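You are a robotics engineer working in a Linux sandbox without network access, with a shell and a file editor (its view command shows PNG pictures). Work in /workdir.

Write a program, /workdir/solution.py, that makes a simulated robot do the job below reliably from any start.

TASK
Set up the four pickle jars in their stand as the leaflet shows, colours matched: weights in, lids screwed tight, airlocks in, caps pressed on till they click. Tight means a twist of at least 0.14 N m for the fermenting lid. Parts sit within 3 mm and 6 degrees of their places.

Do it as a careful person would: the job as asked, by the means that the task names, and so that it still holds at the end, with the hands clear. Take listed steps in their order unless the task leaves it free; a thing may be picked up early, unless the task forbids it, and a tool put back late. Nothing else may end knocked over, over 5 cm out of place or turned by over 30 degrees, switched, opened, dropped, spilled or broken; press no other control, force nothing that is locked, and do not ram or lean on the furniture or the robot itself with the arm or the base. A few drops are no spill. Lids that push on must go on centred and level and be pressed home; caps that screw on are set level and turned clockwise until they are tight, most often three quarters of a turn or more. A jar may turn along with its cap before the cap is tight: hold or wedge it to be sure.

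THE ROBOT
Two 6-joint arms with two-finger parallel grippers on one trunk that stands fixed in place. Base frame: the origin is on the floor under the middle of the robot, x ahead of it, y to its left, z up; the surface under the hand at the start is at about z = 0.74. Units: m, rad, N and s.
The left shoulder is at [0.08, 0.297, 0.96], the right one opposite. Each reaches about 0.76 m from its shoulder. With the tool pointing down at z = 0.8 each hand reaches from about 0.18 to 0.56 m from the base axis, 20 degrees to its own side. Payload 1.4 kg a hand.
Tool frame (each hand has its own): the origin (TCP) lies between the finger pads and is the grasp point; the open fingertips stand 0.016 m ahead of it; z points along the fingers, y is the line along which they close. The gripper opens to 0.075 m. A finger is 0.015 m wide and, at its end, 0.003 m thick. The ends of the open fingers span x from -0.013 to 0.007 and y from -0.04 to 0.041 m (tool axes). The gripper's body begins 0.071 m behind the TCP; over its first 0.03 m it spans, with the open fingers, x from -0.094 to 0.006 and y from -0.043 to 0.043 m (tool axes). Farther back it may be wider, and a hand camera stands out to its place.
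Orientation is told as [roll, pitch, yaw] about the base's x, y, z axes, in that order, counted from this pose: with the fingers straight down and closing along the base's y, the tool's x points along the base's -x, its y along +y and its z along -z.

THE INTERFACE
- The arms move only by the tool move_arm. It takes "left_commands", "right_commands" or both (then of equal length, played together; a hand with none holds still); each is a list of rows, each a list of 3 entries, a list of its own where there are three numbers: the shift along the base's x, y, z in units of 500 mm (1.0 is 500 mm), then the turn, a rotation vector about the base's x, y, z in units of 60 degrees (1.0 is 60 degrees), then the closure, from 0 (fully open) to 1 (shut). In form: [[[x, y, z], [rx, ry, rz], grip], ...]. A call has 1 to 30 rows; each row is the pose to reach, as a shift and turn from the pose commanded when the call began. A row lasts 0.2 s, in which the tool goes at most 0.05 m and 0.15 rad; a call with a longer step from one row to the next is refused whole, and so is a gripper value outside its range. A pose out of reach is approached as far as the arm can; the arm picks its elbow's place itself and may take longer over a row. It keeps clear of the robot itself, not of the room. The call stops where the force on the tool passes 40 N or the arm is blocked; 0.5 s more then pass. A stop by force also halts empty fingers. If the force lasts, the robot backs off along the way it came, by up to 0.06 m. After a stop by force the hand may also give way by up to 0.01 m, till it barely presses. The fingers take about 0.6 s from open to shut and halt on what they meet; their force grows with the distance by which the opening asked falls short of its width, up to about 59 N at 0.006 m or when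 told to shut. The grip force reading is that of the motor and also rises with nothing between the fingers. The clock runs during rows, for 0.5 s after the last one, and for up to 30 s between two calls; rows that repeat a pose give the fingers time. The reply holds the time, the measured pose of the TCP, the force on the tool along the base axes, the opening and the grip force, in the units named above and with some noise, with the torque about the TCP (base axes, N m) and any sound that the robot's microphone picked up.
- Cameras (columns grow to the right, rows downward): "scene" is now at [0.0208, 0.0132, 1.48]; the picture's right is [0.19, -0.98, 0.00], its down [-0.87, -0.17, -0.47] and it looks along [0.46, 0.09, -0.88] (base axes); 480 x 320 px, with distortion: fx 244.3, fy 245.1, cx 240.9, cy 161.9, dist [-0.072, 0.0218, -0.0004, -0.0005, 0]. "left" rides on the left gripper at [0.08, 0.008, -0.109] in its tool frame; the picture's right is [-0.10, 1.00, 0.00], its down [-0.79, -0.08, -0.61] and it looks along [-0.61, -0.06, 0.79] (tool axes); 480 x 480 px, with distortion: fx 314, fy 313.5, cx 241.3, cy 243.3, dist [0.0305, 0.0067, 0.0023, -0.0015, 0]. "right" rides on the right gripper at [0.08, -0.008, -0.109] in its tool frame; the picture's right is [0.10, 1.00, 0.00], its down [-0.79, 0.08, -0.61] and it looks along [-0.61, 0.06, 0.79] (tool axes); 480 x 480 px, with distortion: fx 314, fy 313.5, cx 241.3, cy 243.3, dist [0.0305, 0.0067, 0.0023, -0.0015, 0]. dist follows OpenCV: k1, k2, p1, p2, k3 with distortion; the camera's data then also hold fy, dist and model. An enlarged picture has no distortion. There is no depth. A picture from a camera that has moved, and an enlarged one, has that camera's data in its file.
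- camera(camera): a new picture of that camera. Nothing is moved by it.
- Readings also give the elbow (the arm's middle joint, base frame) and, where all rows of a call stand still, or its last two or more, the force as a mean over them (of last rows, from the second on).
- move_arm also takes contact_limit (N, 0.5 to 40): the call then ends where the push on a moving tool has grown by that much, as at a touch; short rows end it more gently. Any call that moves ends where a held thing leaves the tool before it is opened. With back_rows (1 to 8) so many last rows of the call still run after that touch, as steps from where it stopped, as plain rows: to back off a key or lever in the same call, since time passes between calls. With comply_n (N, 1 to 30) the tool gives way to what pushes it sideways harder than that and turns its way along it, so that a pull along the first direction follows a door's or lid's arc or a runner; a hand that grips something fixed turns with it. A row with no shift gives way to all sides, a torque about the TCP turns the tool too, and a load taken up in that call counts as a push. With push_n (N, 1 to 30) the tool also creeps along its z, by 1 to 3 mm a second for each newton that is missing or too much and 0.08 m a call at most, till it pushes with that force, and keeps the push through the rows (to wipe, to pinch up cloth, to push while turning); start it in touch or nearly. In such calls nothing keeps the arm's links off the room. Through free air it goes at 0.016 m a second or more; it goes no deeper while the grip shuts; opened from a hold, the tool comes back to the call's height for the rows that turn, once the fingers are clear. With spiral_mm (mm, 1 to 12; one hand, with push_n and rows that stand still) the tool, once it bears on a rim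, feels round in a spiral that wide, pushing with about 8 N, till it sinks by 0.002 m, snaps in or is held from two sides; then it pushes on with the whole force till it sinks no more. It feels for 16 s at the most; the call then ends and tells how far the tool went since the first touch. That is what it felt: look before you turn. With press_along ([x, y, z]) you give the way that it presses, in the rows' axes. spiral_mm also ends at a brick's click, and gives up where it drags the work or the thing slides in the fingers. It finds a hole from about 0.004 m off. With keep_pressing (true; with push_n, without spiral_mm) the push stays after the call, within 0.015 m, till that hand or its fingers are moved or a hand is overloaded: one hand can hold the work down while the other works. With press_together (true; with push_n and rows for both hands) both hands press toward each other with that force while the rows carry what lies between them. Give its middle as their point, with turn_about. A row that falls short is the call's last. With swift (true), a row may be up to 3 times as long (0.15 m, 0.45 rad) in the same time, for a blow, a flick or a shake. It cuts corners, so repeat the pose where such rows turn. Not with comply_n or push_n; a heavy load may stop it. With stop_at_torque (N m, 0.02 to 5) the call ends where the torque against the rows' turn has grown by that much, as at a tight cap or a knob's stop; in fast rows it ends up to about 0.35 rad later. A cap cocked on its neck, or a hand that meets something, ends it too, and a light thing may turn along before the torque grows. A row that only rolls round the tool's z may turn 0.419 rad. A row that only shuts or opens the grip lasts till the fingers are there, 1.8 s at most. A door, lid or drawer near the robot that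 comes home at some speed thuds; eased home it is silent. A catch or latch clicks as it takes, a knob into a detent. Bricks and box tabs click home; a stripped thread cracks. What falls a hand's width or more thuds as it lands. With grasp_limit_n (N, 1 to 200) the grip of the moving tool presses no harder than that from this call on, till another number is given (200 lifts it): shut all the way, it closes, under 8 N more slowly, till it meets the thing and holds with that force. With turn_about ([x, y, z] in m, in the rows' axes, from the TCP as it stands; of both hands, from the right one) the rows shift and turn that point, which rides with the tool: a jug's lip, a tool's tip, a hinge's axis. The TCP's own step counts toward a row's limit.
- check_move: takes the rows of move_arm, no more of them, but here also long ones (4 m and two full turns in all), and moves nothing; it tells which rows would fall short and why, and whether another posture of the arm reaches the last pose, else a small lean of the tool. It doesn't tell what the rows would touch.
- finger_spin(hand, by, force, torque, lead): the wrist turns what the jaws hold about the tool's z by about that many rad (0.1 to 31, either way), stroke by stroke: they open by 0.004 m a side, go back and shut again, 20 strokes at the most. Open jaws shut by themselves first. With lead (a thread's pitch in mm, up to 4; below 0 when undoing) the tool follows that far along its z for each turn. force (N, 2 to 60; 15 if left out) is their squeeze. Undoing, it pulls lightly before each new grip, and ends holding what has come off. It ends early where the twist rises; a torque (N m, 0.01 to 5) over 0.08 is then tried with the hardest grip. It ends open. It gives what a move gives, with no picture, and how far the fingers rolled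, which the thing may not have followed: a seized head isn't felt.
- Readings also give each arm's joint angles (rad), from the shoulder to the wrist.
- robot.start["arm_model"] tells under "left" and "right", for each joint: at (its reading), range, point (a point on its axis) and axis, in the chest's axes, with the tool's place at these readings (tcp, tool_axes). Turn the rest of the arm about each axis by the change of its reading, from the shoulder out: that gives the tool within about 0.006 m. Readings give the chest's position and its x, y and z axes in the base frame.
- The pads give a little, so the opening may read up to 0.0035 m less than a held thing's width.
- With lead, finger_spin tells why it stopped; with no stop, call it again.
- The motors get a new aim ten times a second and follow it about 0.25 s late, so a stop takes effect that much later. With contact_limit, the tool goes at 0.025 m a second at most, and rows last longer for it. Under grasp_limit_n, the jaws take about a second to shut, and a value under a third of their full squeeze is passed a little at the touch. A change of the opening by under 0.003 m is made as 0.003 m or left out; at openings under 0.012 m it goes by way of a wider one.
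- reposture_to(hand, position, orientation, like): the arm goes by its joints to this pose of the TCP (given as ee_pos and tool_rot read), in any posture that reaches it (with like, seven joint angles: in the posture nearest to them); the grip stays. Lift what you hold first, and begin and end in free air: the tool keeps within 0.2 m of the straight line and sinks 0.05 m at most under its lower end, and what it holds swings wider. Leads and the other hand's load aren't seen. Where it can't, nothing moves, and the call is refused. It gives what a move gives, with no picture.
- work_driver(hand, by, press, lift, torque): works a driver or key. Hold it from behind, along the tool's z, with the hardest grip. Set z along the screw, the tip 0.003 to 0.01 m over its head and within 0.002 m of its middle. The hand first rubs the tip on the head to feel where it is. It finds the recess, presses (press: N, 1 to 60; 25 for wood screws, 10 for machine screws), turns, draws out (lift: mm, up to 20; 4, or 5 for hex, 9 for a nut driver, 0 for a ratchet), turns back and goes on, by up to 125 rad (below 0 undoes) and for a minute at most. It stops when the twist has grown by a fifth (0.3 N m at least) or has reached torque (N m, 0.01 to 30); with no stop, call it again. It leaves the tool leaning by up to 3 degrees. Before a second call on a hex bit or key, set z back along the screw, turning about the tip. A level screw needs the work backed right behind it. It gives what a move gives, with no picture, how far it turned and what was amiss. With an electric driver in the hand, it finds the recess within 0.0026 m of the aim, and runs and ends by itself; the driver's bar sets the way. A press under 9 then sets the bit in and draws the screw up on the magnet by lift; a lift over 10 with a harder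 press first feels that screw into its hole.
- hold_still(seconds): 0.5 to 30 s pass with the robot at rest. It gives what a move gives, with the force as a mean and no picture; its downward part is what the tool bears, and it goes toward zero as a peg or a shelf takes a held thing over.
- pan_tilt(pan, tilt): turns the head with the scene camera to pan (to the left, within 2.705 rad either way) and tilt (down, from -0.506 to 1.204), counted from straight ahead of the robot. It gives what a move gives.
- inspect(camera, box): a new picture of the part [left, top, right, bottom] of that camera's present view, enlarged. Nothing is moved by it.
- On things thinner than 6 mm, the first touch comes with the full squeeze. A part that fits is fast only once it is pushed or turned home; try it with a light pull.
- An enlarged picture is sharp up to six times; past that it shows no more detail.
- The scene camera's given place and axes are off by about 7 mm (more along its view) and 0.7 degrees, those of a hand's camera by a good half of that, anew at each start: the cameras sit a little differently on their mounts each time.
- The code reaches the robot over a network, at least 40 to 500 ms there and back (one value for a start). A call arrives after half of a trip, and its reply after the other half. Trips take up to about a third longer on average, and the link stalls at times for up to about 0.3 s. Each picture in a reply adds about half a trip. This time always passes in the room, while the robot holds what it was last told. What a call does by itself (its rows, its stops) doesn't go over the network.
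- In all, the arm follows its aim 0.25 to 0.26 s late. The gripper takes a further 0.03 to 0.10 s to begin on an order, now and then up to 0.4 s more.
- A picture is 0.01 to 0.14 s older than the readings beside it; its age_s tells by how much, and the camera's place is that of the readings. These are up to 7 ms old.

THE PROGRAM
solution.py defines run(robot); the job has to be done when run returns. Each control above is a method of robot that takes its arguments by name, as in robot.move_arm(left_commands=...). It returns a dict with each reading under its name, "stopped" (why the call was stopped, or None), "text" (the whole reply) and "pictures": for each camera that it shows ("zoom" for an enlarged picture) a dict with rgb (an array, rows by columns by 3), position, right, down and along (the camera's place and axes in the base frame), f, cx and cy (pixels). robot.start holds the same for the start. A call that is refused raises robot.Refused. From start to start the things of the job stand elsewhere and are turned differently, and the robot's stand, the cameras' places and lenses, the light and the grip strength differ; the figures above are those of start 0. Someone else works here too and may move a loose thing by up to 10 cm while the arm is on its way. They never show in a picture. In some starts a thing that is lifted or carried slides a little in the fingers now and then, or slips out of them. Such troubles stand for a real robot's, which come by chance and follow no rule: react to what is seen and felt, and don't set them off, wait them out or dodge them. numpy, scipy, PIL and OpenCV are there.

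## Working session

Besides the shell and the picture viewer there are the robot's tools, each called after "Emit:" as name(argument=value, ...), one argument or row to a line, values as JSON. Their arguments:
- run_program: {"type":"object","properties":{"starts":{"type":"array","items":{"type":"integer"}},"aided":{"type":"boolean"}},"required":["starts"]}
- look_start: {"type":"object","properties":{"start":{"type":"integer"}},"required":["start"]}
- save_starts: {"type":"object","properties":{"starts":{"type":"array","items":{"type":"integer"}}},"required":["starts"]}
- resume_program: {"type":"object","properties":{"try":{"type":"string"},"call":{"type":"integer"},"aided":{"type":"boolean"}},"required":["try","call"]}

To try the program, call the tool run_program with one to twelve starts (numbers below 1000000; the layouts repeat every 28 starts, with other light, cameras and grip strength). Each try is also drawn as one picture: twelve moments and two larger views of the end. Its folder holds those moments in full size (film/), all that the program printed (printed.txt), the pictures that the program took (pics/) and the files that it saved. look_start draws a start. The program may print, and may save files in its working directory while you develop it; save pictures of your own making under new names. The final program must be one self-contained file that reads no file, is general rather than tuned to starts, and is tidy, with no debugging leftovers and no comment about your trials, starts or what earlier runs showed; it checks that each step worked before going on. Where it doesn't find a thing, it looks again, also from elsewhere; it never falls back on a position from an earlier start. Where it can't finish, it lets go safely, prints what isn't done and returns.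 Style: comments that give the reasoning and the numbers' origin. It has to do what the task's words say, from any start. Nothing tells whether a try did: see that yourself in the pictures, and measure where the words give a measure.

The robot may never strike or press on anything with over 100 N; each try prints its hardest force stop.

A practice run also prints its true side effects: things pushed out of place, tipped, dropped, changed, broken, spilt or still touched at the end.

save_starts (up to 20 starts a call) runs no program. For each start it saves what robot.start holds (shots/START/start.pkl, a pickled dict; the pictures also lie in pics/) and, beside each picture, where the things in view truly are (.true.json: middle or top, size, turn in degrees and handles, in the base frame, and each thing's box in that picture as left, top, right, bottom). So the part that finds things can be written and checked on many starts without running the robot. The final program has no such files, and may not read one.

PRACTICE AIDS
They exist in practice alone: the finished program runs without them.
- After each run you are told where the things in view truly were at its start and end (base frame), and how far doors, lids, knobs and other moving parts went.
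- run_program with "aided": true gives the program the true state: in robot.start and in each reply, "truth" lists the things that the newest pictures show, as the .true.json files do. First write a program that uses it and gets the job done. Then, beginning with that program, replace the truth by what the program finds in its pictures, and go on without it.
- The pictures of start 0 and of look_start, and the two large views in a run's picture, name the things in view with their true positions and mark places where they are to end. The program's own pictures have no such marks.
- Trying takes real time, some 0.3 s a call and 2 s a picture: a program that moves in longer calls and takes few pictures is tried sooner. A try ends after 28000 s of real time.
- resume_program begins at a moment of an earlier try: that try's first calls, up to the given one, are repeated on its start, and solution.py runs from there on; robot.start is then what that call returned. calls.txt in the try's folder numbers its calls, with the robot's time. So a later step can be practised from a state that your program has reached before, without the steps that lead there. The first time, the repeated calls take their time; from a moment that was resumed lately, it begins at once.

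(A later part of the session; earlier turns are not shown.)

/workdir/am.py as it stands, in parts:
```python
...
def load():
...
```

Emit:
run_program(
  starts=[312,313,314,315,316,317,318,319,320,321,322,323],
)

```text
start 312: the program ran to its end; ended at 1266 s after 824 calls; force stops 27, the hardest at 40 N; side effects: pk lock1 is still touched; picture: runs/035_start312/film.png
truly, at the start (base frame, m): pickle stand middle [0.488, 0.044, 0.753], turned -100.0 degrees; fermenting cabbage jar middle [0.55, -0.207, 0.787], turned 72.0 degrees; pickling weight middle [0.339, 0.252, 0.751], turned 116.0 degrees; airlock middle [0.535, 0.298, 0.777], turned 137.0 degrees; fermenting radish jar middle [0.536, 0.391, 0.787], turned 32.0 degrees; pickling weight middle [0.401, 0.467, 0.751], turned -176.0 degrees; airlock middle [0.799, 0.426, 0.777], turned -117.0 degrees; fermenting carrot jar middle [0.568, -0.36, 0.787], turned 18.0 degrees; pickling weight middle [0.526, 0.585, 0.751], turned 122.0 degrees; airlock middle [0.631, 0.216, 0.777], turned 120.0 degrees; fermenting beetroot jar middle [0.721, 0.29, 0.787], turned 44.0 degrees; pickling weight middle [0.41, 0.362, 0.751], turned -51.0 degrees; airlock middle [0.364, 0.544, 0.777], turned 149.0 degrees; fermenting lid middle [0.642, -0.046, 0.753], turned 158.0 degrees; airlock cap middle [0.646, -0.237, 0.746], turned 28.0 degrees; fermenting lid middle [0.343, -0.149, 0.753], turned 161.0 degrees
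truly, at the end (base frame, m): pickle stand middle [0.488, 0.044, 0.753], turned -100.0 degrees; fermenting cabbage jar middle [0.516, 0.176, 0.798], turned 78.0 degrees; pickling weight middle [0.516, 0.176, 0.832], turned 67.0 degrees; airlock middle [0.502, 0.088, 0.884], turned 112.0 degrees; fermenting radish jar middle [0.502, 0.088, 0.798], turned -38.0 degrees; pickling weight middle [0.486, 0.0, 0.832], turned 41.0 degrees; airlock middle [0.761, 0.586, 0.783], turned -157.0 degrees; fermenting carrot jar middle [0.485, 0.0, 0.798], turned 8.0 degrees; airlock middle [0.485, 0.0, 0.884], turned 93.0 degrees; fermenting beetroot jar middle [0.47, -0.091, 0.798], turned -12.0 degrees; pickling weight middle [0.501, 0.088, 0.832], turned -120.0 degrees; airlock middle [0.516, 0.176, 0.884], turned 96.0 degrees; fermenting lid middle [0.516, 0.176, 0.846], turned 16.0 degrees; airlock cap middle [0.646, -0.237, 0.746], turned 28.0 degrees; fermenting lid middle [0.502, 0.088, 0.846], turned 66.0 degrees; airlock cap middle [0.386, -0.231, 0.746], turned -39.0 degrees
e from after the stop); the commanded pose is now the measured one; looking again
stopped in row 1 (left hand): the arm was blocked (hand on something outside); the commanded pose is now the measured one; looking again
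stopped in row 1 (left hand): the arm was blocked (hand on something outside); the commanded pose is now the measured one; looking again
stopped in row 1 (left hand): the arm was blocked (hand on something outside); the commanded pose is now the measured one; looking again
stopped in row 1 (left hand): the arm was blocked (hand on something outside); the commanded pose is now the measured one; looking again
stopped in row 1 (left hand): the arm was blocked (hand on something outside); the commanded pose is now the measured one; looking again
stopped in row 1 (left hand): the arm was blocked (hand on something outside); the commanded pose is now the measured one; looking again
stopped in row 1 (left hand): the arm was blocked (hand on something outside); the commanded pose is now the measured one; looking again
stopped in row 1 (left hand): the force on the tool passed its limit at 40 N (the readings are from after the stop); the commanded pose is now the measured one; looking again
stopped in row 1 (left hand): the arm was blocked (forearm on something outside); the commanded pose is now the measured one; looking again
stopped in row 1 (left hand): the arm was blocked (forearm on something outside); the commanded pose is now the measured one; looking again
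stopped in row 1 (left hand): the arm was blocked (forearm on something outside); the commanded pose is now the measured one; looking again
stopped in row 1 (left hand): the arm was blocked (forearm on something outside); the commanded pose is now the measured one; looking again
stopped in row 1 (left hand): the arm was blocked (forearm on something outside); the commanded pose is now the measured one; looking again
stopped in row 1 (left hand): the arm was blocked (forearm on something outside); the commanded pose is now the measured one; looking again
stopped in row 1 (left hand): the arm was blocked (forearm on something outside); the commanded pose is now the measured one
stopped in row 1 (left hand): the arm was blocked (forearm on something outside); the commanded pose is now the measured one
stopped in row 1 (left hand): the arm was blocked (forearm on something outside); the commanded pose is now the measured one
Not done: purple airlock, green cap, red cap, yellow cap, purple cap

start 313: the program ran to its end; ended at 1721 s after 949 calls; force stops 0; side effects: none; picture: runs/035_start313/film.png
truly, at the start (base frame, m): pickle stand middle [0.469, 0.09, 0.753], turned -90.0 degrees; fermenting cabbage jar middle [0.576, -0.004, 0.787], turned -72.0 degrees; pickling weight middle [0.292, 0.207, 0.751], turned 3.0 degrees; airlock middle [0.468, 0.313, 0.777], turned 21.0 degrees; fermenting radish jar middle [0.427, 0.471, 0.787], turned 85.0 degrees; pickling weight middle [0.639, 0.365, 0.751], turned -72.0 degrees; airlock middle [0.411, 0.364, 0.777], turned -178.0 degrees; fermenting carrot jar middle [0.604, -0.197, 0.787], turned 140.0 degrees; pickling weight middle [0.383, 0.298, 0.751], turned -91.0 degrees; airlock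 middle [0.388, 0.189, 0.777], turned -169.0 degrees; fermenting beetroot jar middle [0.285, 0.312, 0.787], turned 78.0 degrees; pickling weight middle [0.335, 0.57, 0.751], turned 98.0 degrees; airlock middle [0.403, 0.543, 0.777], turned 78.0 degrees; fermenting lid middle [0.24, -0.004, 0.753], turned 18.0 degrees; airlock cap middle [0.602, 0.157, 0.746], turned -101.0 degrees; fermenting lid middle [0.41, -0.155, 0.753], turned -117.0 degrees
truly, at the end (base frame, m): pickle stand middle [0.469, 0.09, 0.753], turned -90.0 degrees; fermenting cabbage jar middle [0.475, 0.225, 0.798], turned -106.0 degrees; pickling weight middle [0.475, 0.136, 0.832], turned -95.0 degrees; airlock middle [0.474, -0.045, 0.884], turned -6.0 degrees; fermenting radish jar middle [0.474, 0.135, 0.798], turned -72.0 degrees; pickling weight middle [0.472, -0.045, 0.832], turned -171.0 degrees; airlock middle [0.474, 0.135, 0.884], turned 149.0 degrees; fermenting carrot jar middle [0.475, 0.044, 0.798], turned 93.0 degrees; pickling weight middle [0.475, 0.045, 0.832], turned 161.0 degrees; airlock middle [0.475, 0.044, 0.884], turned 162.0 degrees; fermenting beetroot jar middle [0.474, -0.045, 0.798], turned -63.0 degrees; airlock middle [0.475, 0.225, 0.884], turned 34.0 degrees; fermenting lid middle [0.475, 0.225, 0.846], turned -41.0 degrees; airlock cap middle [0.475, 0.225, 0.919], turned -53.0 degrees; fermenting lid middle [0.474, 0.135, 0.846], turned 74.0 degrees; airlock cap middle [0.475, 0.044, 0.919], turned 88.0 degrees
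the green jar is not where it should be; looking again
All four jars are set up.

start 314: the program ran to its end; ended at 1632 s after 940 calls; force stops 0; side effects: none; picture: runs/035_start314/film.png
truly, at the start (base frame, m): pickle stand middle [0.482, -0.135, 0.753], turned -96.0 degrees; pickling weight middle [0.277, 0.115, 0.751], turned -63.0 degrees; airlock middle [0.664, 0.158, 0.777], turned -153.0 degrees; fermenting radish jar middle [0.483, 0.221, 0.787], turned 91.0 degrees; pickling weight middle [0.462, 0.107, 0.751], turned 125.0 degrees; airlock middle [0.424, 0.283, 0.777], turned -98.0 degrees; fermenting carrot jar middle [0.57, -0.536, 0.787], turned -158.0 degrees; pickling weight middle [0.31, 0.312, 0.751], turned 57.0 degrees; airlock middle [0.489, 0.361, 0.777], turned -15.0 degrees; fermenting beetroot jar middle [0.607, 0.038, 0.787], turned -45.0 degrees; pickling weight middle [0.355, 0.159, 0.751], turned 143.0 degrees; airlock middle [0.584, -0.222, 0.777], turned -177.0 degrees; fermenting lid middle [0.345, 0.017, 0.753], turned -93.0 degrees; airlock cap middle [0.37, -0.552, 0.746], turned -83.0 degrees; fermenting lid middle [0.32, -0.26, 0.753], turned 56.0 degrees; airlock cap middle [0.357, -0.495, 0.746], turned -1.0 degrees
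truly, at the end (base frame, m): pickle stand middle [0.481, -0.135, 0.753], turned -97.0 degrees; fermenting cabbage jar middle [0.501, -0.001, 0.798], turned 129.0 degrees; airlock middle [0.481, -0.181, 0.884], turned 171.0 degrees; fermenting radish jar middle [0.492, -0.092, 0.798], turned 19.0 degrees; pickling weight middle [0.501, -0.002, 0.832], turned 60.0 degrees; airlock middle [0.501, -0.001, 0.884], turned -129.0 degrees; fermenting carrot jar middle [0.481, -0.181, 0.798], turned -148.0 degrees; pickling weight middle [0.492, -0.093, 0.832], turned -15.0 degrees; airlock middle [0.493, -0.092, 0.884], turned -64.0 degrees; fermenting beetroot jar middle [0.47, -0.27, 0.798], turned -154.0 degrees; pickling weight middle [0.479, -0.18, 0.832], turned 74.0 degrees; airlock middle [0.47, -0.27, 0.884], turned 179.0 degrees; fermenting lid middle [0.501, -0.001, 0.846], turned 137.0 degrees; airlock cap middle [0.481, -0.181, 0.919], turned -16.0 degrees; fermenting lid middle [0.492, -0.092, 0.846], turned -73.0 degrees; airlock cap middle [0.493, -0.092, 0.919], turned 58.0 degrees
the red jar is not where it should be; looking again
All four jars are set up.

start 315: the program ran to its end; ended at 1775 s after 1159 calls; force stops 1, the hardest at 40 N; side effects: none; picture: runs/035_start315/film.png
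truly, at the start (base frame, m): pickle stand middle [0.422, 0.032, 0.753], turned -93.0 degrees; fermenting cabbage jar middle [0.551, -0.389, 0.787], turned 136.0 degrees; pickling weight middle [0.194, 0.19, 0.751], turned 172.0 degrees; airlock middle [0.313, 0.476, 0.777], turned -9.0 degrees; fermenting radish jar middle [0.634, 0.382, 0.787], turned 73.0 degrees; pickling weight middle [0.24, 0.422, 0.751], turned -1.0 degrees; airlock middle [0.443, 0.582, 0.777], turned -101.0 degrees; fermenting carrot jar middle [0.266, -0.355, 0.787], turned 129.0 degrees; pickling weight middle [0.436, 0.403, 0.751], turned -163.0 degrees; airlock middle [0.345, 0.385, 0.777], turned -46.0 degrees; fermenting beetroot jar middle [0.541, 0.083, 0.787], turned 84.0 degrees; pickling weight middle [0.228, 0.354, 0.751], turned -6.0 degrees; airlock middle [0.589, 0.152, 0.777], turned -121.0 degrees; fermenting lid middle [0.275, 0.178, 0.753], turned -9.0 degrees; airlock cap middle [0.522, -0.086, 0.746], turned 8.0 degrees; fermenting lid middle [0.285, -0.157, 0.753], turned 105.0 degrees
truly, at the end (base frame, m): pickle stand middle [0.422, 0.032, 0.753], turned -93.0 degrees; fermenting cabbage jar middle [0.433, 0.166, 0.798], turned 143.0 degrees; airlock middle [0.429, 0.077, 0.884], turned -77.0 degrees; fermenting radish jar middle [0.429, 0.077, 0.798], turned -51.0 degrees; airlock middle [0.425, -0.014, 0.884], turned 179.0 degrees; fermenting carrot jar middle [0.425, -0.014, 0.798], turned 117.0 degrees; pickling weight middle [0.434, 0.166, 0.832], turned 108.0 degrees; airlock middle [0.433, 0.167, 0.884], turned -85.0 degrees; fermenting beetroot jar middle [0.421, -0.104, 0.798], turned 27.0 degrees; airlock middle [0.421, -0.104, 0.884], turned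 -140.0 degrees; fermenting lid middle [0.433, 0.166, 0.846], turned -99.0 degrees; airlock cap middle [0.429, 0.077, 0.919], turned 12.0 degrees; fermenting lid middle [0.429, 0.077, 0.846], turned -21.0 degrees; airlock cap middle [0.421, -0.104, 0.919], turned 108.0 degrees; fermenting lid middle [0.425, -0.014, 0.846], turned 118.0 degrees; airlock cap middle [0.433, 0.167, 0.919], turned 1.0 degrees
stopped in row 5 (left hand): the held thing left the tool; the commanded pose is now the measured one; looking again
stopped in row 17 (right hand): the force on the tool passed its limit at 40 N (the readings are from after the stop); the commanded pose is now the measured one; looking again
the airlock is not where it was; looking again
All four jars are set up.

start 316: the program ran to its end; ended at 1573 s after 1047 calls; force stops 0; side effects: none; picture: runs/035_start316/film.png
truly, at the start (base frame, m): pickle stand middle [0.519, 0.04, 0.753], turned -90.0 degrees; fermenting cabbage jar middle [0.362, 0.023, 0.787], turned -178.0 degrees; pickling weight middle [0.331, 0.498, 0.751], turned -177.0 degrees; airlock middle [0.616, 0.504, 0.777], turned 95.0 degrees; fermenting radish jar middle [0.424, 0.355, 0.787], turned 6.0 degrees; pickling weight middle [0.761, 0.345, 0.751], turned 134.0 degrees; airlock middle [0.643, 0.21, 0.777], turned -100.0 degrees; fermenting carrot jar middle [0.628, 0.003, 0.787], turned -122.0 degrees; pickling weight middle [0.433, 0.469, 0.751], turned 173.0 degrees; airlock middle [0.392, 0.265, 0.777], turned 87.0 degrees; fermenting beetroot jar middle [0.341, 0.369, 0.787], turned -9.0 degrees; pickling weight middle [0.306, 0.287, 0.751], turned -57.0 degrees; fermenting lid middle [0.653,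 0.113, 0.753], turned 29.0 degrees; airlock cap middle [0.407, -0.34, 0.746], turned 63.0 degrees; fermenting lid middle [0.321, -0.112, 0.753], turned -116.0 degrees; airlock cap middle [0.566, -0.332, 0.746], turned 178.0 degrees
truly, at the end (base frame, m): pickle stand middle [0.519, 0.04, 0.753], turned -90.0 degrees; fermenting cabbage jar middle [0.525, 0.176, 0.798], turned 131.0 degrees; airlock middle [0.524, -0.005, 0.884], turned 42.0 degrees; fermenting radish jar middle [0.525, 0.086, 0.798], turned -140.0 degrees; airlock middle [0.524, -0.095, 0.884], turned -117.0 degrees; fermenting carrot jar middle [0.524, -0.004, 0.798], turned -151.0 degrees; pickling weight middle [0.525, 0.087, 0.832], turned 33.0 degrees; airlock middle [0.525, 0.176, 0.884], turned 80.0 degrees; fermenting beetroot jar middle [0.524, -0.095, 0.798], turned -117.0 degrees; pickling weight middle [0.524, -0.003, 0.832], turned -136.0 degrees; airlock middle [0.525, 0.086, 0.884], turned -122.0 degrees; fermenting lid middle [0.525, 0.176, 0.846], turned -121.0 degrees; airlock cap middle [0.524, -0.095, 0.919], turned 94.0 degrees; fermenting lid middle [0.525, 0.086, 0.846], turned 65.0 degrees; airlock cap middle [0.524, -0.005, 0.919], turned -148.0 degrees; fermenting lid middle [0.524, -0.004, 0.846], turned -169.0 degrees
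the red jar is not where it should be; looking again
the airlock is not where it was; looking again
All four jars are set up.

start 317: the program ran to its end; ended at 1596 s after 960 calls; force stops 0; side effects: none; picture: runs/035_start317/film.png
truly, at the start (base frame, m): pickle stand middle [0.542, -0.094, 0.753], turned 89.0 degrees; pickling weight middle [0.419, 0.422, 0.751], turned -83.0 degrees; airlock middle [0.719, 0.19, 0.777], turned 156.0 degrees; fermenting radish jar middle [0.256, -0.031, 0.787], turned -107.0 degrees; pickling weight middle [0.338, 0.255, 0.751], turned -90.0 degrees; airlock middle [0.426, 0.226, 0.777], turned 114.0 degrees; fermenting carrot jar middle [0.665, -0.541, 0.787], turned 174.0 degrees; pickling weight middle [0.258, 0.125, 0.751], turned -111.0 degrees; airlock middle [0.661, 0.343, 0.777], turned 37.0 degrees; fermenting beetroot jar middle [0.259, 0.236, 0.787], turned 175.0 degrees; pickling weight middle [0.353, 0.344, 0.751], turned -100.0 degrees; airlock middle [0.314, 0.043, 0.777], turned -7.0 degrees; fermenting lid middle [0.415, -0.032, 0.753], turned -145.0 degrees; airlock cap middle [0.35, -0.139, 0.746], turned -137.0 degrees; fermenting lid middle [0.384, -0.527, 0.753], turned -57.0 degrees; airlock cap middle [0.354, -0.421, 0.746], turned -30.0 degrees
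truly, at the end (base frame, m): pickle stand middle [0.542, -0.094, 0.753], turned 89.0 degrees; fermenting cabbage jar middle [0.532, -0.228, 0.798], turned 118.0 degrees; pickling weight middle [0.536, -0.048, 0.832], turned -167.0 degrees; airlock middle [0.535, -0.139, 0.884], turned 122.0 degrees; fermenting radish jar middle [0.535, -0.139, 0.798], turned -159.0 degrees; pickling weight middle [0.534, -0.138, 0.832], turned -179.0 degrees; airlock middle [0.541, 0.042, 0.884], turned 97.0 degrees; fermenting carrot jar middle [0.538, -0.048, 0.798], turned -135.0 degrees; pickling weight middle [0.532, -0.229, 0.832], turned 144.0 degrees; airlock middle [0.538, -0.048, 0.884], turned -4.0 degrees; fermenting beetroot jar middle [0.54, 0.042, 0.798], turned 105.0 degrees; pickling weight middle [0.539, 0.043, 0.832], turned 119.0 degrees; airlock middle [0.532, -0.228, 0.884], turned -54.0 degrees; fermenting lid middle [0.532, -0.228, 0.846], turned 32.0 degrees; airlock cap middle [0.538, -0.048, 0.919], turned -142.0 degrees; fermenting lid middle [0.535, -0.139, 0.846], turned -137.0 degrees
All four jars are set up.

start 318: the program ran to its end; ended at 1501 s after 956 calls; force stops 0; side effects: none; picture: runs/035_start318/film.png
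truly, at the start (base frame, m): pickle stand middle [0.462, 0.042, 0.753], turned -92.0 degrees; fermenting cabbage jar middle [0.353, -0.192, 0.787], turned 113.0 degrees; pickling weight middle [0.588, 0.155, 0.751], turned 44.0 degrees; airlock middle [0.384, 0.445, 0.777], turned 150.0 degrees; fermenting radish jar middle [0.3, 0.425, 0.787], turned 11.0 degrees; pickling weight middle [0.36, 0.173, 0.751], turned -180.0 degrees; fermenting carrot jar middle [0.479, -0.336, 0.787], turned -97.0 degrees; pickling weight middle [0.477, 0.524, 0.751], turned 119.0 degrees; airlock middle [0.705, 0.408, 0.777], turned -6.0 degrees; fermenting beetroot jar middle [0.57, 0.058, 0.787], turned 85.0 degrees; pickling weight middle [0.29, 0.212, 0.751], turned -141.0 degrees; airlock middle [0.638, 0.375, 0.777], turned -42.0 degrees; fermenting lid middle [0.256, -0.318, 0.753], turned 118.0 degrees; airlock cap middle [0.398, -0.272, 0.746], turned 170.0 degrees; fermenting lid middle [0.336, -0.43, 0.753], turned -59.0 degrees; fermenting lid middle [0.438, 0.32, 0.753], turned 5.0 degrees
truly, at the end (base frame, m): pickle stand middle [0.462, 0.042, 0.753], turned -92.0 degrees; fermenting cabbage jar middle [0.471, 0.177, 0.798], turned 94.0 degrees; pickling weight middle [0.461, -0.092, 0.832], turned -4.0 degrees; airlock middle [0.471, 0.177, 0.884], turned 111.0 degrees; fermenting radish jar middle [0.469, 0.087, 0.798], turned -169.0 degrees; pickling weight middle [0.468, -0.001, 0.832], turned 34.0 degrees; airlock middle [0.468, 0.087, 0.884], turned 76.0 degrees; fermenting carrot jar middle [0.467, -0.003, 0.798], turned -143.0 degrees; pickling weight middle [0.47, 0.088, 0.832], turned -61.0 degrees; airlock middle [0.462, -0.093, 0.884], turned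 -59.0 degrees; fermenting beetroot jar middle [0.462, -0.093, 0.798], turned 15.0 degrees; pickling weight middle [0.47, 0.179, 0.832], turned -153.0 degrees; airlock middle [0.467, -0.003, 0.884], turned -86.0 degrees; fermenting lid middle [0.471, 0.177, 0.846], turned 50.0 degrees; airlock cap middle [0.462, -0.093, 0.919], turned -168.0 degrees; fermenting lid middle [0.469, 0.087, 0.846], turned 165.0 degrees
All four jars are set up.

start 319: the program ran to its end; ended at 1643 s after 1073 calls; force stops 0; side effects: none; picture: runs/035_start319/film.png
truly, at the start (base frame, m): pickle stand middle [0.516, -0.031, 0.753], turned -88.0 degrees; fermenting cabbage jar middle [0.635, -0.068, 0.787], turned 38.0 degrees; pickling weight middle [0.356, -0.031, 0.751], turned -141.0 degrees; airlock middle [0.706, 0.454, 0.777], turned -86.0 degrees; fermenting radish jar middle [0.342, 0.45, 0.787], turned 56.0 degrees; pickling weight middle [0.512, 0.398, 0.751], turned 105.0 degrees; airlock middle [0.582, 0.483, 0.777], turned 5.0 degrees; fermenting carrot jar middle [0.336, -0.24, 0.787], turned -118.0 degrees; pickling weight middle [0.334, 0.301, 0.751], turned 57.0 degrees; airlock middle [0.426, 0.396, 0.777], turned -120.0 degrees; fermenting beetroot jar middle [0.63, 0.152, 0.787], turned -142.0 degrees; pickling weight middle [0.76, 0.354, 0.751], turned 57.0 degrees; airlock middle [0.403, 0.039, 0.777], turned -16.0 degrees; fermenting lid middle [0.366, 0.118, 0.753], turned -146.0 degrees; airlock cap middle [0.485, -0.341, 0.746], turned 145.0 degrees; fermenting lid middle [0.582, -0.425, 0.753], turned -126.0 degrees
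truly, at the end (base frame, m): pickle stand middle [0.517, -0.032, 0.753], turned -88.0 degrees; fermenting cabbage jar middle [0.518, 0.103, 0.798], turned -40.0 degrees; airlock middle [0.524, -0.076, 0.884], turned -138.0 degrees; fermenting radish jar middle [0.521, 0.014, 0.798], turned -58.0 degrees; pickling weight middle [0.521, 0.015, 0.832], turned 23.0 degrees; airlock middle [0.521, 0.014, 0.884], turned -45.0 degrees; fermenting carrot jar middle [0.524, -0.076, 0.798], turned -164.0 degrees; pickling weight middle [0.519, 0.104, 0.832], turned -46.0 degrees; airlock middle [0.518, 0.103, 0.884], turned -155.0 degrees; fermenting beetroot jar middle [0.528, -0.167, 0.798], turned 133.0 degrees; pickling weight middle [0.523, -0.074, 0.832], turned -44.0 degrees; airlock middle [0.528, -0.167, 0.884], turned -44.0 degrees; fermenting lid middle [0.518, 0.103, 0.846], turned 19.0 degrees; airlock cap middle [0.524, -0.076, 0.919], turned 174.0 degrees; fermenting lid middle [0.521, 0.014, 0.846], turned 150.0 degrees; airlock cap middle [0.521, 0.014, 0.919], turned 15.0 degrees
stopped in row 3 (left hand): the arm was blocked; the commanded pose is now the measured one; looking again
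the weight is not where it should be; looking again
All four jars are set up.

start 320: the program ran to its end; ended at 1689 s after 990 calls; force stops 0; side effects: none; picture: runs/035_start320/film.png
truly, at the start (base frame, m): pickle stand middle [0.502, 0.067, 0.753], turned -88.0 degrees; fermenting cabbage jar middle [0.346, -0.256, 0.787], turned 174.0 degrees; pickling weight middle [0.402, 0.281, 0.751], turned -9.0 degrees; airlock middle [0.691, 0.269, 0.777], turned -90.0 degrees; fermenting radish jar middle [0.723, 0.353, 0.787], turned 87.0 degrees; pickling weight middle [0.536, 0.446, 0.751], turned 30.0 degrees; airlock middle [0.591, 0.526, 0.777], turned -71.0 degrees; fermenting carrot jar middle [0.465, -0.259, 0.787], turned -27.0 degrees; pickling weight middle [0.504, 0.312, 0.751], turned 108.0 degrees; airlock middle [0.684, 0.18, 0.777], turned -60.0 degrees; fermenting beetroot jar middle [0.364, 0.523, 0.787], turned -55.0 degrees; pickling weight middle [0.322, 0.282, 0.751], turned -168.0 degrees; airlock middle [0.656, 0.082, 0.777], turned 179.0 degrees; fermenting lid middle [0.341, 0.182, 0.753], turned -129.0 degrees; airlock cap middle [0.609, 0.007, 0.746], turned -42.0 degrees; fermenting lid middle [0.34, -0.118, 0.753], turned 82.0 degrees
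truly, at the end (base frame, m): pickle stand middle [0.502, 0.067, 0.753], turned -88.0 degrees; fermenting cabbage jar middle [0.501, 0.203, 0.798], turned -169.0 degrees; pickling weight middle [0.508, 0.023, 0.832], turned -93.0 degrees; airlock middle [0.505, 0.112, 0.884], turned -111.0 degrees; fermenting radish jar middle [0.505, 0.112, 0.798], turned -55.0 degrees; pickling weight middle [0.505, 0.113, 0.832], turned -77.0 degrees; airlock middle [0.502, 0.203, 0.884], turned -107.0 degrees; fermenting carrot jar middle [0.509, 0.023, 0.798], turned -67.0 degrees; airlock middle [0.509, 0.023, 0.884], turned -67.0 degrees; fermenting beetroot jar middle [0.513, -0.067, 0.798], turned 166.0 degrees; pickling weight middle [0.5, 0.202, 0.832], turned 151.0 degrees; airlock middle [0.513, -0.066, 0.884], turned 175.0 degrees; fermenting lid middle [0.501, 0.203, 0.846], turned 118.0 degrees; airlock cap middle [0.502, 0.203, 0.919], turned -12.0 degrees; fermenting lid middle [0.505, 0.112, 0.846], turned -59.0 degrees; airlock cap middle [0.505, 0.112, 0.919], turned -58.0 degrees
the purple jar is not where it should be; looking again
All four jars are set up.

start 321: the program ran to its end; ended at 1547 s after 985 calls; force stops 0; side effects: none; picture: runs/035_start321/film.png
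truly, at the start (base frame, m): pickle stand middle [0.474, -0.081, 0.753], turned -91.0 degrees; fermenting cabbage jar middle [0.496, -0.34, 0.787], turned 82.0 degrees; pickling weight middle [0.644, 0.193, 0.751], turned 10.0 degrees; fermenting radish jar middle [0.301, 0.471, 0.787], turned -161.0 degrees; pickling weight middle [0.597, 0.106, 0.751], turned 63.0 degrees; airlock middle [0.659, 0.326, 0.777], turned -163.0 degrees; fermenting carrot jar middle [0.329, -0.387, 0.787], turned -151.0 degrees; pickling weight middle [0.448, 0.425, 0.751], turned -34.0 degrees; airlock middle [0.323, 0.004, 0.777], turned 6.0 degrees; fermenting beetroot jar middle [0.455, 0.214, 0.787], turned 142.0 degrees; pickling weight middle [0.454, 0.303, 0.751], turned 161.0 degrees; fermenting lid middle [0.605, -0.014, 0.753], turned 42.0 degrees; airlock cap middle [0.367, -0.183, 0.746], turned -5.0 degrees; fermenting lid middle [0.282, -0.256, 0.753], turned 108.0 degrees; airlock cap middle [0.569, -0.148, 0.746], turned 57.0 degrees; fermenting lid middle [0.298, 0.309, 0.753], turned -137.0 degrees
truly, at the end (base frame, m): pickle stand middle [0.473, -0.081, 0.753], turned -91.0 degrees; fermenting cabbage jar middle [0.48, 0.054, 0.798], turned 26.0 degrees; pickling weight middle [0.475, -0.216, 0.832], turned -79.0 degrees; airlock middle [0.48, 0.054, 0.884], turned -130.0 degrees; fermenting radish jar middle [0.48, -0.036, 0.798], turned 53.0 degrees; pickling weight middle [0.477, -0.126, 0.832], turned 8.0 degrees; airlock middle [0.478, -0.126, 0.884], turned 150.0 degrees; fermenting carrot jar middle [0.478, -0.126, 0.798], turned -142.0 degrees; pickling weight middle [0.478, -0.038, 0.832], turned -149.0 degrees; airlock middle [0.476, -0.216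, 0.884], turned -31.0 degrees; fermenting beetroot jar middle [0.476, -0.216, 0.798], turned 66.0 degrees; pickling weight middle [0.479, 0.056, 0.832], turned 33.0 degrees; airlock middle [0.479, -0.036, 0.884], turned 48.0 degrees; fermenting lid middle [0.48, 0.054, 0.846], turned -134.0 degrees; airlock cap middle [0.48, 0.054, 0.919], turned 28.0 degrees; fermenting lid middle [0.48, -0.036, 0.846], turned -50.0 degrees
the airlock is not where it was; looking again
no cap is found that can be brought to its place; looking again
no cap is found that can be brought to its place; looking again
no cap is found that can be brought to its place; looking again
no cap is found that can be brought to its place; looking again
no cap is found that can be brought to its place; looking again
no cap is found that can be brought to its place; looking again
no cap is found that can be brought to its place; looking again
no cap is found that can be brought to its place; looking again
no cap is found that can be brought to its place; looking again
no cap is found that can be brought to its place; looking again
Not done: yellow cap

start 322: the program ran to its end; ended at 1695 s after 1175 calls; force stops 0; side effects: none; picture: runs/035_start322/film.png
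truly, at the start (base frame, m): pickle stand middle [0.519, -0.06, 0.753], turned -90.0 degrees; fermenting cabbage jar middle [0.352, -0.465, 0.787], turned -170.0 degrees; pickling weight middle [0.465, 0.177, 0.751], turned -9.0 degrees; airlock middle [0.783, 0.304, 0.777], turned 4.0 degrees; fermenting radish jar middle [0.534, 0.344, 0.787], turned 175.0 degrees; pickling weight middle [0.657, 0.081, 0.751], turned 75.0 degrees; airlock middle [0.674, 0.226, 0.777], turned 128.0 degrees; fermenting carrot jar middle [0.654, -0.344, 0.787], turned -90.0 degrees; pickling weight middle [0.423, 0.358, 0.751], turned 163.0 degrees; airlock middle [0.425, 0.287, 0.777], turned -126.0 degrees; fermenting beetroot jar middle [0.415, 0.449, 0.787], turned 135.0 degrees; pickling weight middle [0.349, 0.167, 0.751], turned -23.0 degrees; airlock middle [0.531, 0.179, 0.777], turned -91.0 degrees; fermenting lid middle [0.402, -0.257, 0.753], turned 81.0 degrees; airlock cap middle [0.651, -0.128, 0.746], turned -123.0 degrees; fermenting lid middle [0.351, -0.092, 0.753], turned -16.0 degrees
truly, at the end (base frame, m): pickle stand middle [0.521, -0.06, 0.753], turned -89.0 degrees; fermenting cabbage jar middle [0.525, 0.076, 0.798], turned -126.0 degrees; pickling weight middle [0.525, -0.014, 0.832], turned -51.0 degrees; airlock middle [0.528, -0.195, 0.884], turned -58.0 degrees; fermenting radish jar middle [0.526, -0.015, 0.798], turned 103.0 degrees; airlock middle [0.527, -0.105, 0.884], turned 94.0 degrees; fermenting carrot jar middle [0.527, -0.105, 0.798], turned -77.0 degrees; pickling weight middle [0.527, -0.105, 0.832], turned 97.0 degrees; airlock middle [0.525, 0.076, 0.884], turned -150.0 degrees; fermenting beetroot jar middle [0.527, -0.195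, 0.798], turned -85.0 degrees; pickling weight middle [0.525, 0.075, 0.832], turned -67.0 degrees; airlock middle [0.525, -0.015, 0.884], turned -111.0 degrees; fermenting lid middle [0.525, 0.076, 0.846], turned -19.0 degrees; airlock cap middle [0.525, 0.076, 0.919], turned -146.0 degrees; fermenting lid middle [0.526, -0.015, 0.846], turned -130.0 degrees; airlock cap middle [0.528, -0.195, 0.919], turned -23.0 degrees
stopped in row 5 (right hand): the held thing left the tool; the commanded pose is now the measured one; looking again
stopped in row 4 (left hand): the held thing left the tool; the commanded pose is now the measured one; looking again
a pose was out of the right arm's reach; looking again
All four jars are set up.

start 323: the program ran to its end; ended at 1473 s after 970 calls; force stops 0; side effects: none; picture: runs/035_start323/film.png
truly, at the start (base frame, m): pickle stand middle [0.47, 0.005, 0.753], turned -88.0 degrees; fermenting cabbage jar middle [0.444, -0.453, 0.787], turned 51.0 degrees; pickling weight middle [0.283, 0.284, 0.751], turned 131.0 degrees; airlock middle [0.501, 0.408, 0.777], turned 110.0 degrees; pickling weight middle [0.703, 0.2, 0.751], turned 42.0 degrees; airlock middle [0.516, 0.242, 0.777], turned 172.0 degrees; fermenting carrot jar middle [0.399, -0.238, 0.787], turned 27.0 degrees; pickling weight middle [0.277, 0.077, 0.751], turned -69.0 degrees; airlock middle [0.448, 0.379, 0.777], turned -77.0 degrees; fermenting beetroot jar middle [0.287, -0.024, 0.787], turned 63.0 degrees; pickling weight middle [0.342, 0.405, 0.751], turned -58.0 degrees; airlock middle [0.367, 0.268, 0.777], turned 102.0 degrees; fermenting lid middle [0.588, 0.085, 0.753], turned -14.0 degrees; airlock cap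 middle [0.274, -0.147, 0.746], turned 19.0 degrees; fermenting lid middle [0.369, -0.34, 0.753], turned -155.0 degrees; airlock cap middle [0.495, -0.332, 0.746], turned 146.0 degrees
truly, at the end (base frame, m): pickle stand middle [0.469, 0.005, 0.753], turned -88.0 degrees; fermenting cabbage jar middle [0.471, 0.141, 0.798], turned 33.0 degrees; pickling weight middle [0.473, 0.049, 0.832], turned 25.0 degrees; airlock middle [0.473, 0.049, 0.884], turned 64.0 degrees; fermenting radish jar middle [0.473, 0.049, 0.798], turned -149.0 degrees; pickling weight middle [0.475, -0.04, 0.832], turned -32.0 degrees; airlock middle [0.478, -0.131, 0.884], turned 147.0 degrees; fermenting carrot jar middle [0.476, -0.041, 0.798], turned 16.0 degrees; pickling weight middle [0.477, -0.131, 0.832], turned -137.0 degrees; airlock middle [0.476, -0.041, 0.884], turned -128.0 degrees; fermenting beetroot jar middle [0.478, -0.131, 0.798], turned 3.0 degrees; airlock middle [0.471, 0.141, 0.884], turned 86.0 degrees; fermenting lid middle [0.471, 0.141, 0.846], turned -179.0 degrees; airlock cap middle [0.471, 0.141, 0.919], turned 61.0 degrees; fermenting lid middle [0.473, 0.049, 0.846], turned 129.0 degrees; airlock cap middle [0.478, -0.131, 0.919], turned 169.0 degrees
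stopped in row 5 (right hand): the held thing left the tool; the commanded pose is now the measured one; looking again
the airlock is not where it was; looking again
All four jars are set up.
```

```bash
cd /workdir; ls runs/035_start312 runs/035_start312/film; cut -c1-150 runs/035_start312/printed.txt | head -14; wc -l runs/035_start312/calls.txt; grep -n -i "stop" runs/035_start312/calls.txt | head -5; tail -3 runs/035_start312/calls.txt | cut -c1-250
```

```text
runs/035_start312:
calls.txt
film
film.png
pics
printed.txt
solution.py

runs/035_start312/film:
00_0s.png
01_45s.png
02_88s.png
03_138s.png
04_200s.png
05_285s.png
06_444s.png
07_618s.png
08_804s.png
09_945s.png
10_1105s.png
11_1266s.png
stopped in row 8 (left hand): the arm was blocked; the commanded pose is now the measured one; looking again
stopped in row 3 (left hand): the arm was blocked; the commanded pose is now the measured one; looking again
stopped in row 1 (left hand): the arm was blocked (hand on something outside); the commanded pose is now the measured one; looking again
stopped in row 1 (left hand): the arm was blocked (hand on something outside); the commanded pose is now the measured one; looking again
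stopped in row 1 (left hand): the arm was blocked (hand on something outside); the commanded pose is now the measured one; looking again
stopped in row 1 (left hand): the arm was blocked (hand on something outside); the commanded pose is now the measured one; looking again
stopped in row 1 (left hand): the force on the tool passed its limit at 40 N (the readings are from after the stop); the commanded pose is now the mea
stopped in row 1 (left hand): the force on the tool passed its limit at 40 N (the readings are from after the stop); the commanded pose is now the mea
stopped in row 1 (left hand): the arm was blocked (hand on something outside); the commanded pose is now the measured one; looking again
stopped in row 1 (left hand): the arm was blocked (hand on something outside); the commanded pose is now the measured one; looking again
stopped in row 1 (left hand): the arm was blocked (hand on something outside); the commanded pose is now the measured one; looking again
stopped in row 1 (left hand): the force on the tool passed its limit at 40 N (the readings are from after the stop); the commanded pose is now the mea
stopped in row 1 (left hand): the force on the tool passed its limit at 40 N (the readings are from after the stop); the commanded pose is now the mea
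stopped in row 1 (left hand): the force on the tool passed its limit at 40 N (the readings are from after the stop); the commanded pose is now the mea
824 runs/035_start312/calls.txt
822 1264.5 s move_arm
823 1265.2 s hold_still
824 1265.8 s move_arm
```

View /workdir/runs/035_start312/film.png

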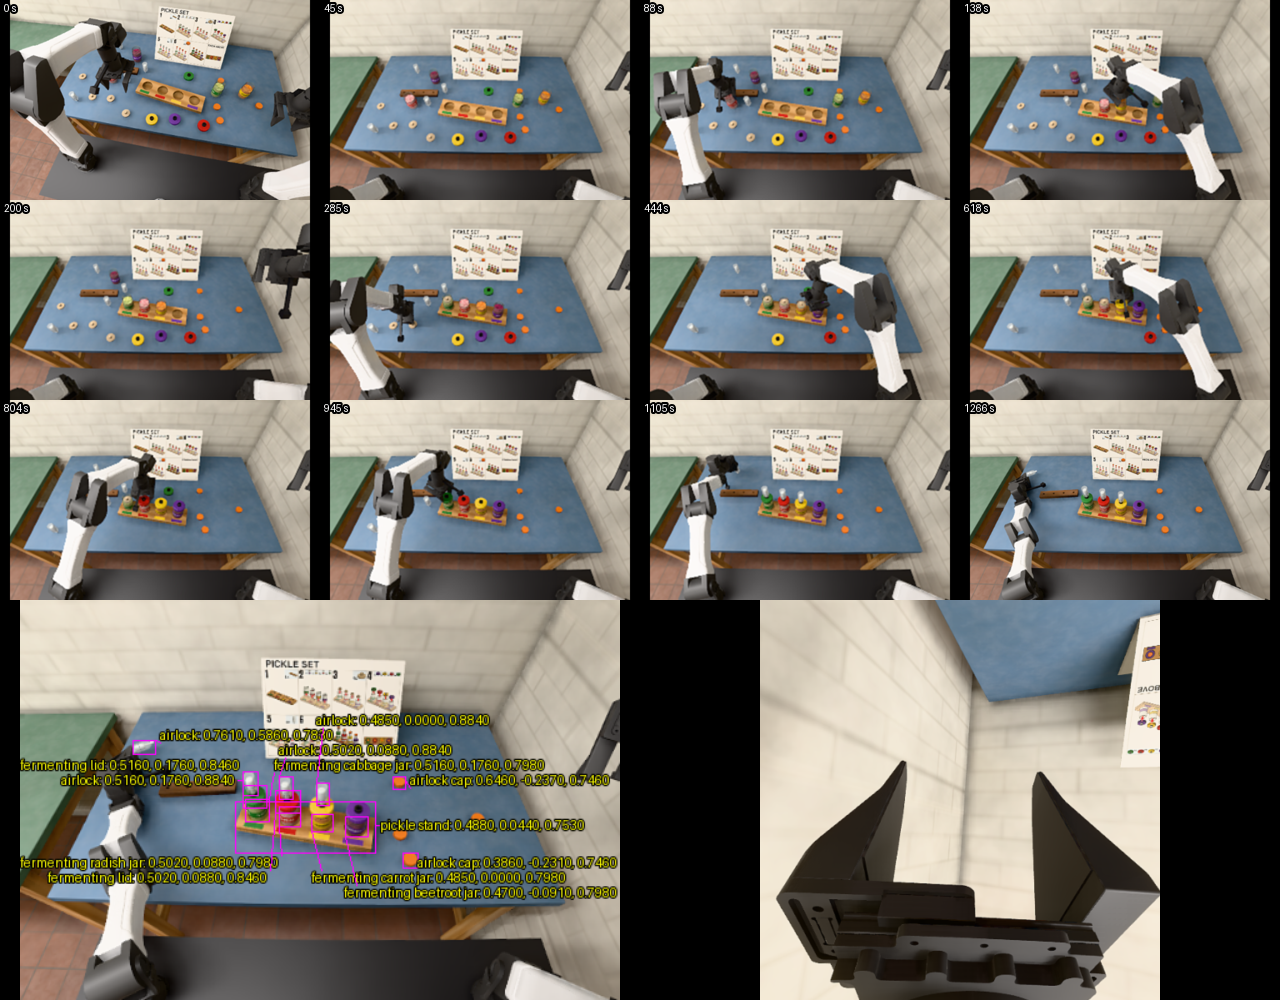

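View /workdir/runs/035_start321/film.png

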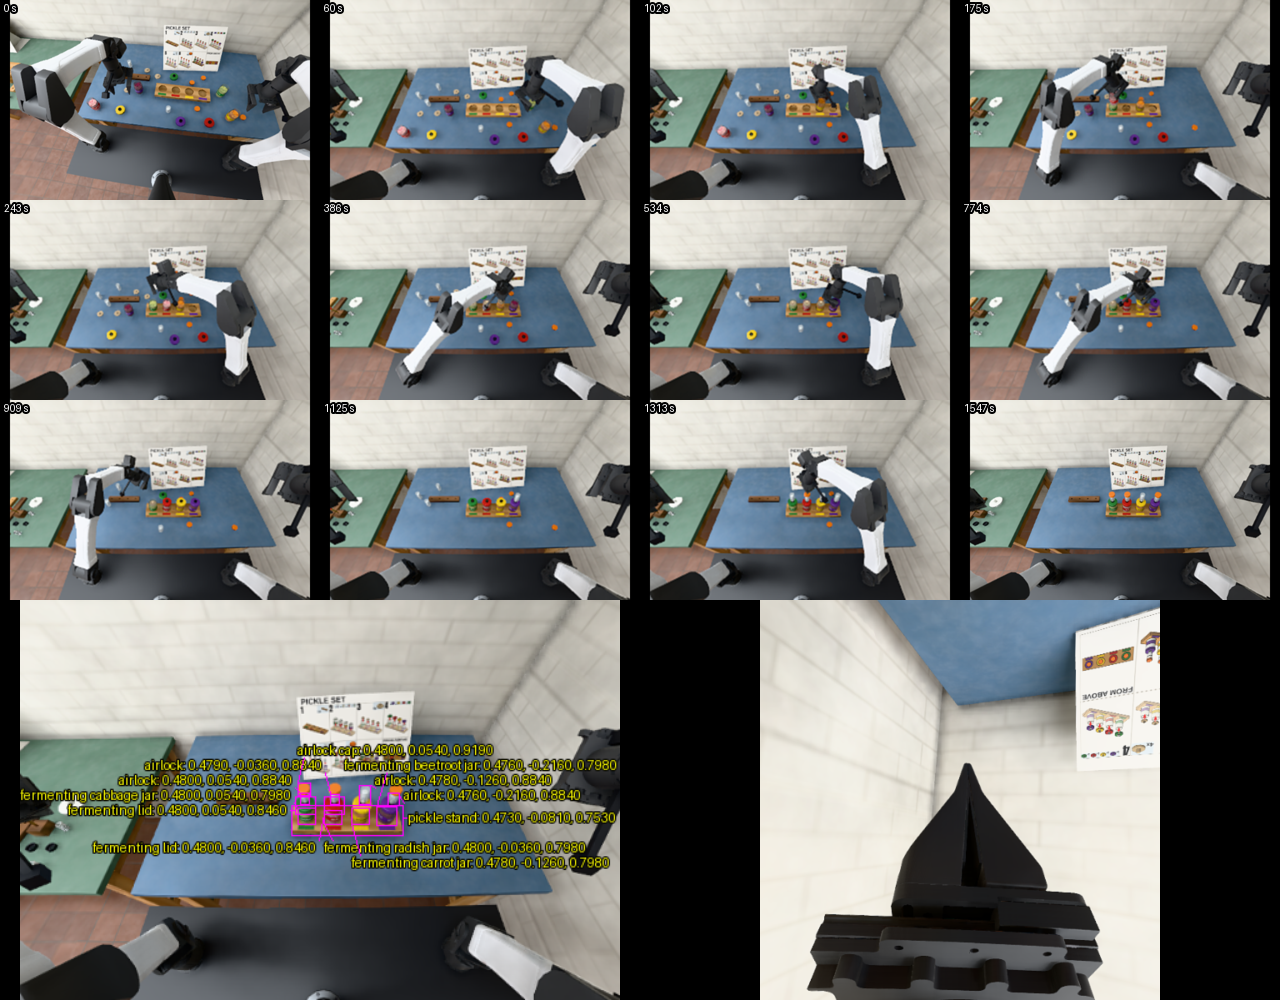

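```bash
cd /workdir && head -3 runs/035_start312/calls.txt; awk '$2>1095 && $2<1175' runs/035_start312/calls.txt | awk '{printf "%s:%s:%s ", $1,$2,substr($4,1,4)}'; echo; ls runs/035_start312/pics | tail -24; cat > /tmp/a.py <<'E'
import json,glob,numpy as np
fs=sorted(glob.glob('runs/035_start312/pics/*.json'),key=lambda f:int(f.split('/')[-1].split('_')[0]))
print(json.load(open(fs[-1])))
for f in fs[-22:]:
    d=json.load(open(f)); print(f.split('/')[-1],np.round(d['position'],3),np.round(d['along'],2),round(d['f']))
E
python3 - < /tmp/a.py
```

```text
1 4.2 s move_arm
2 8.0 s move_arm
3 9.2 s pan_tilt
696:1102.0:move 697:1103.9:move 698:1104.0:insp 699:1104.1:insp 700:1105.3:move 701:1106.7:move 702:1106.7:insp 703:1107.7:move 704:1108.7:move 705:1109.7:move 706:1110.7:move 707:1111.7:move 708:1114.4:move 709:1117.1:move 710:1119.1:hold 711:1120.0:repo 712:1122.2:move 713:1122.9:hold 714:1123.6:move 715:1124.9:hold 716:1128.2:move 717:1129.3:hold 718:1130.0:move 719:1131.0:hold 720:1131.7:move 721:1132.9:hold 722:1134.9:move 723:1136.1:hold 724:1137.1:move 725:1138.4:hold 726:1140.6:move 727:1141.8:hold 728:1142.5:move 729:1143.5:hold 730:1144.7:move 731:1146.0:hold 732:1146.7:move 733:1147.4:hold 734:1148.3:move 735:1151.2:hold 736:1152.3:move 737:1154.0:hold 738:1155.2:move 739:1156.4:hold 740:1158.0:move 741:1159.5:hold 742:1160.8:move 743:1163.4:hold 744:1165.2:move 745:1166.1:hold 746:1168.1:move 747:1169.3:hold 748:1171.9:move 749:1173.0:hold 750:1173.6:move 751:1174.8:hold 
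726_zoom.json
726_zoom.png
728_zoom.json
728_zoom.png
729_zoom.json
729_zoom.png
731_zoom.json
731_zoom.png
732_zoom.json
732_zoom.png
741_zoom.json
741_zoom.png
742_zoom.json
742_zoom.png
747_zoom.json
747_zoom.png
748_zoom.json
748_zoom.png
751_zoom.json
751_zoom.png
752_zoom.json
752_zoom.png
756_zoom.json
756_zoom.png
{'position': [0.6755, 0.447, 0.7583], 'right': [0.0902, 0.9922, 0.086], 'down': [-0.4264, -0.0395, 0.9036], 'along': [0.9, -0.1182, 0.4196], 'f': 319.5, 'cx': 240.4, 'cy': 244.2, 'age_s': 0.02}
698_zoom.json [ 0.031 -0.     1.49 ] [ 0.58 -0.   -0.81] 1005
700_zoom.json [0.402 0.147 0.995] [ 0.76 -0.41 -0.51] 320
701_zoom.json [ 0.031 -0.     1.49 ] [ 0.58 -0.   -0.81] 1514
710_zoom.json [0.403 0.147 0.977] [ 0.76 -0.41 -0.51] 320
711_zoom.json [ 0.031 -0.     1.49 ] [ 0.58 -0.   -0.81] 1515
716_zoom.json [0.404 0.148 1.024] [ 0.76 -0.41 -0.51] 320
717_zoom.json [ 0.031 -0.     1.49 ] [ 0.58 -0.   -0.81] 1515
719_zoom.json [0.506 0.242 0.903] [ 0.92 -0.17 -0.36] 320
720_zoom.json [ 0.031 -0.     1.49 ] [ 0.58 -0.   -0.81] 745
723_zoom.json [0.508 0.241 0.847] [ 0.92 -0.17 -0.35] 320
726_zoom.json [0.508 0.242 0.871] [ 0.92 -0.18 -0.36] 320
728_zoom.json [0.389 0.085 0.991] [ 0.73 -0.58 -0.36] 320
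729_zoom.json [ 0.031 -0.     1.49 ] [ 0.58 -0.   -0.81] 1008
731_zoom.json [0.388 0.083 0.974] [ 0.74 -0.57 -0.36] 320
732_zoom.json [ 0.031 -0.     1.49 ] [ 0.58 -0.   -0.81] 1506
741_zoom.json [0.389 0.084 0.954] [ 0.74 -0.57 -0.36] 320
742_zoom.json [ 0.031 -0.     1.49 ] [ 0.58 -0.   -0.81] 1519
747_zoom.json [0.391 0.085 0.999] [ 0.74 -0.57 -0.37] 320
748_zoom.json [ 0.031 -0.     1.49 ] [ 0.58 -0.   -0.81] 1519
751_zoom.json [0.669 0.444 0.773] [ 0.92 -0.11  0.38] 320
752_zoom.json [ 0.031 -0.     1.49 ] [ 0.58 -0.   -0.81] 727
756_zoom.json [0.676 0.447 0.758] [ 0.9  -0.12  0.42] 320
```

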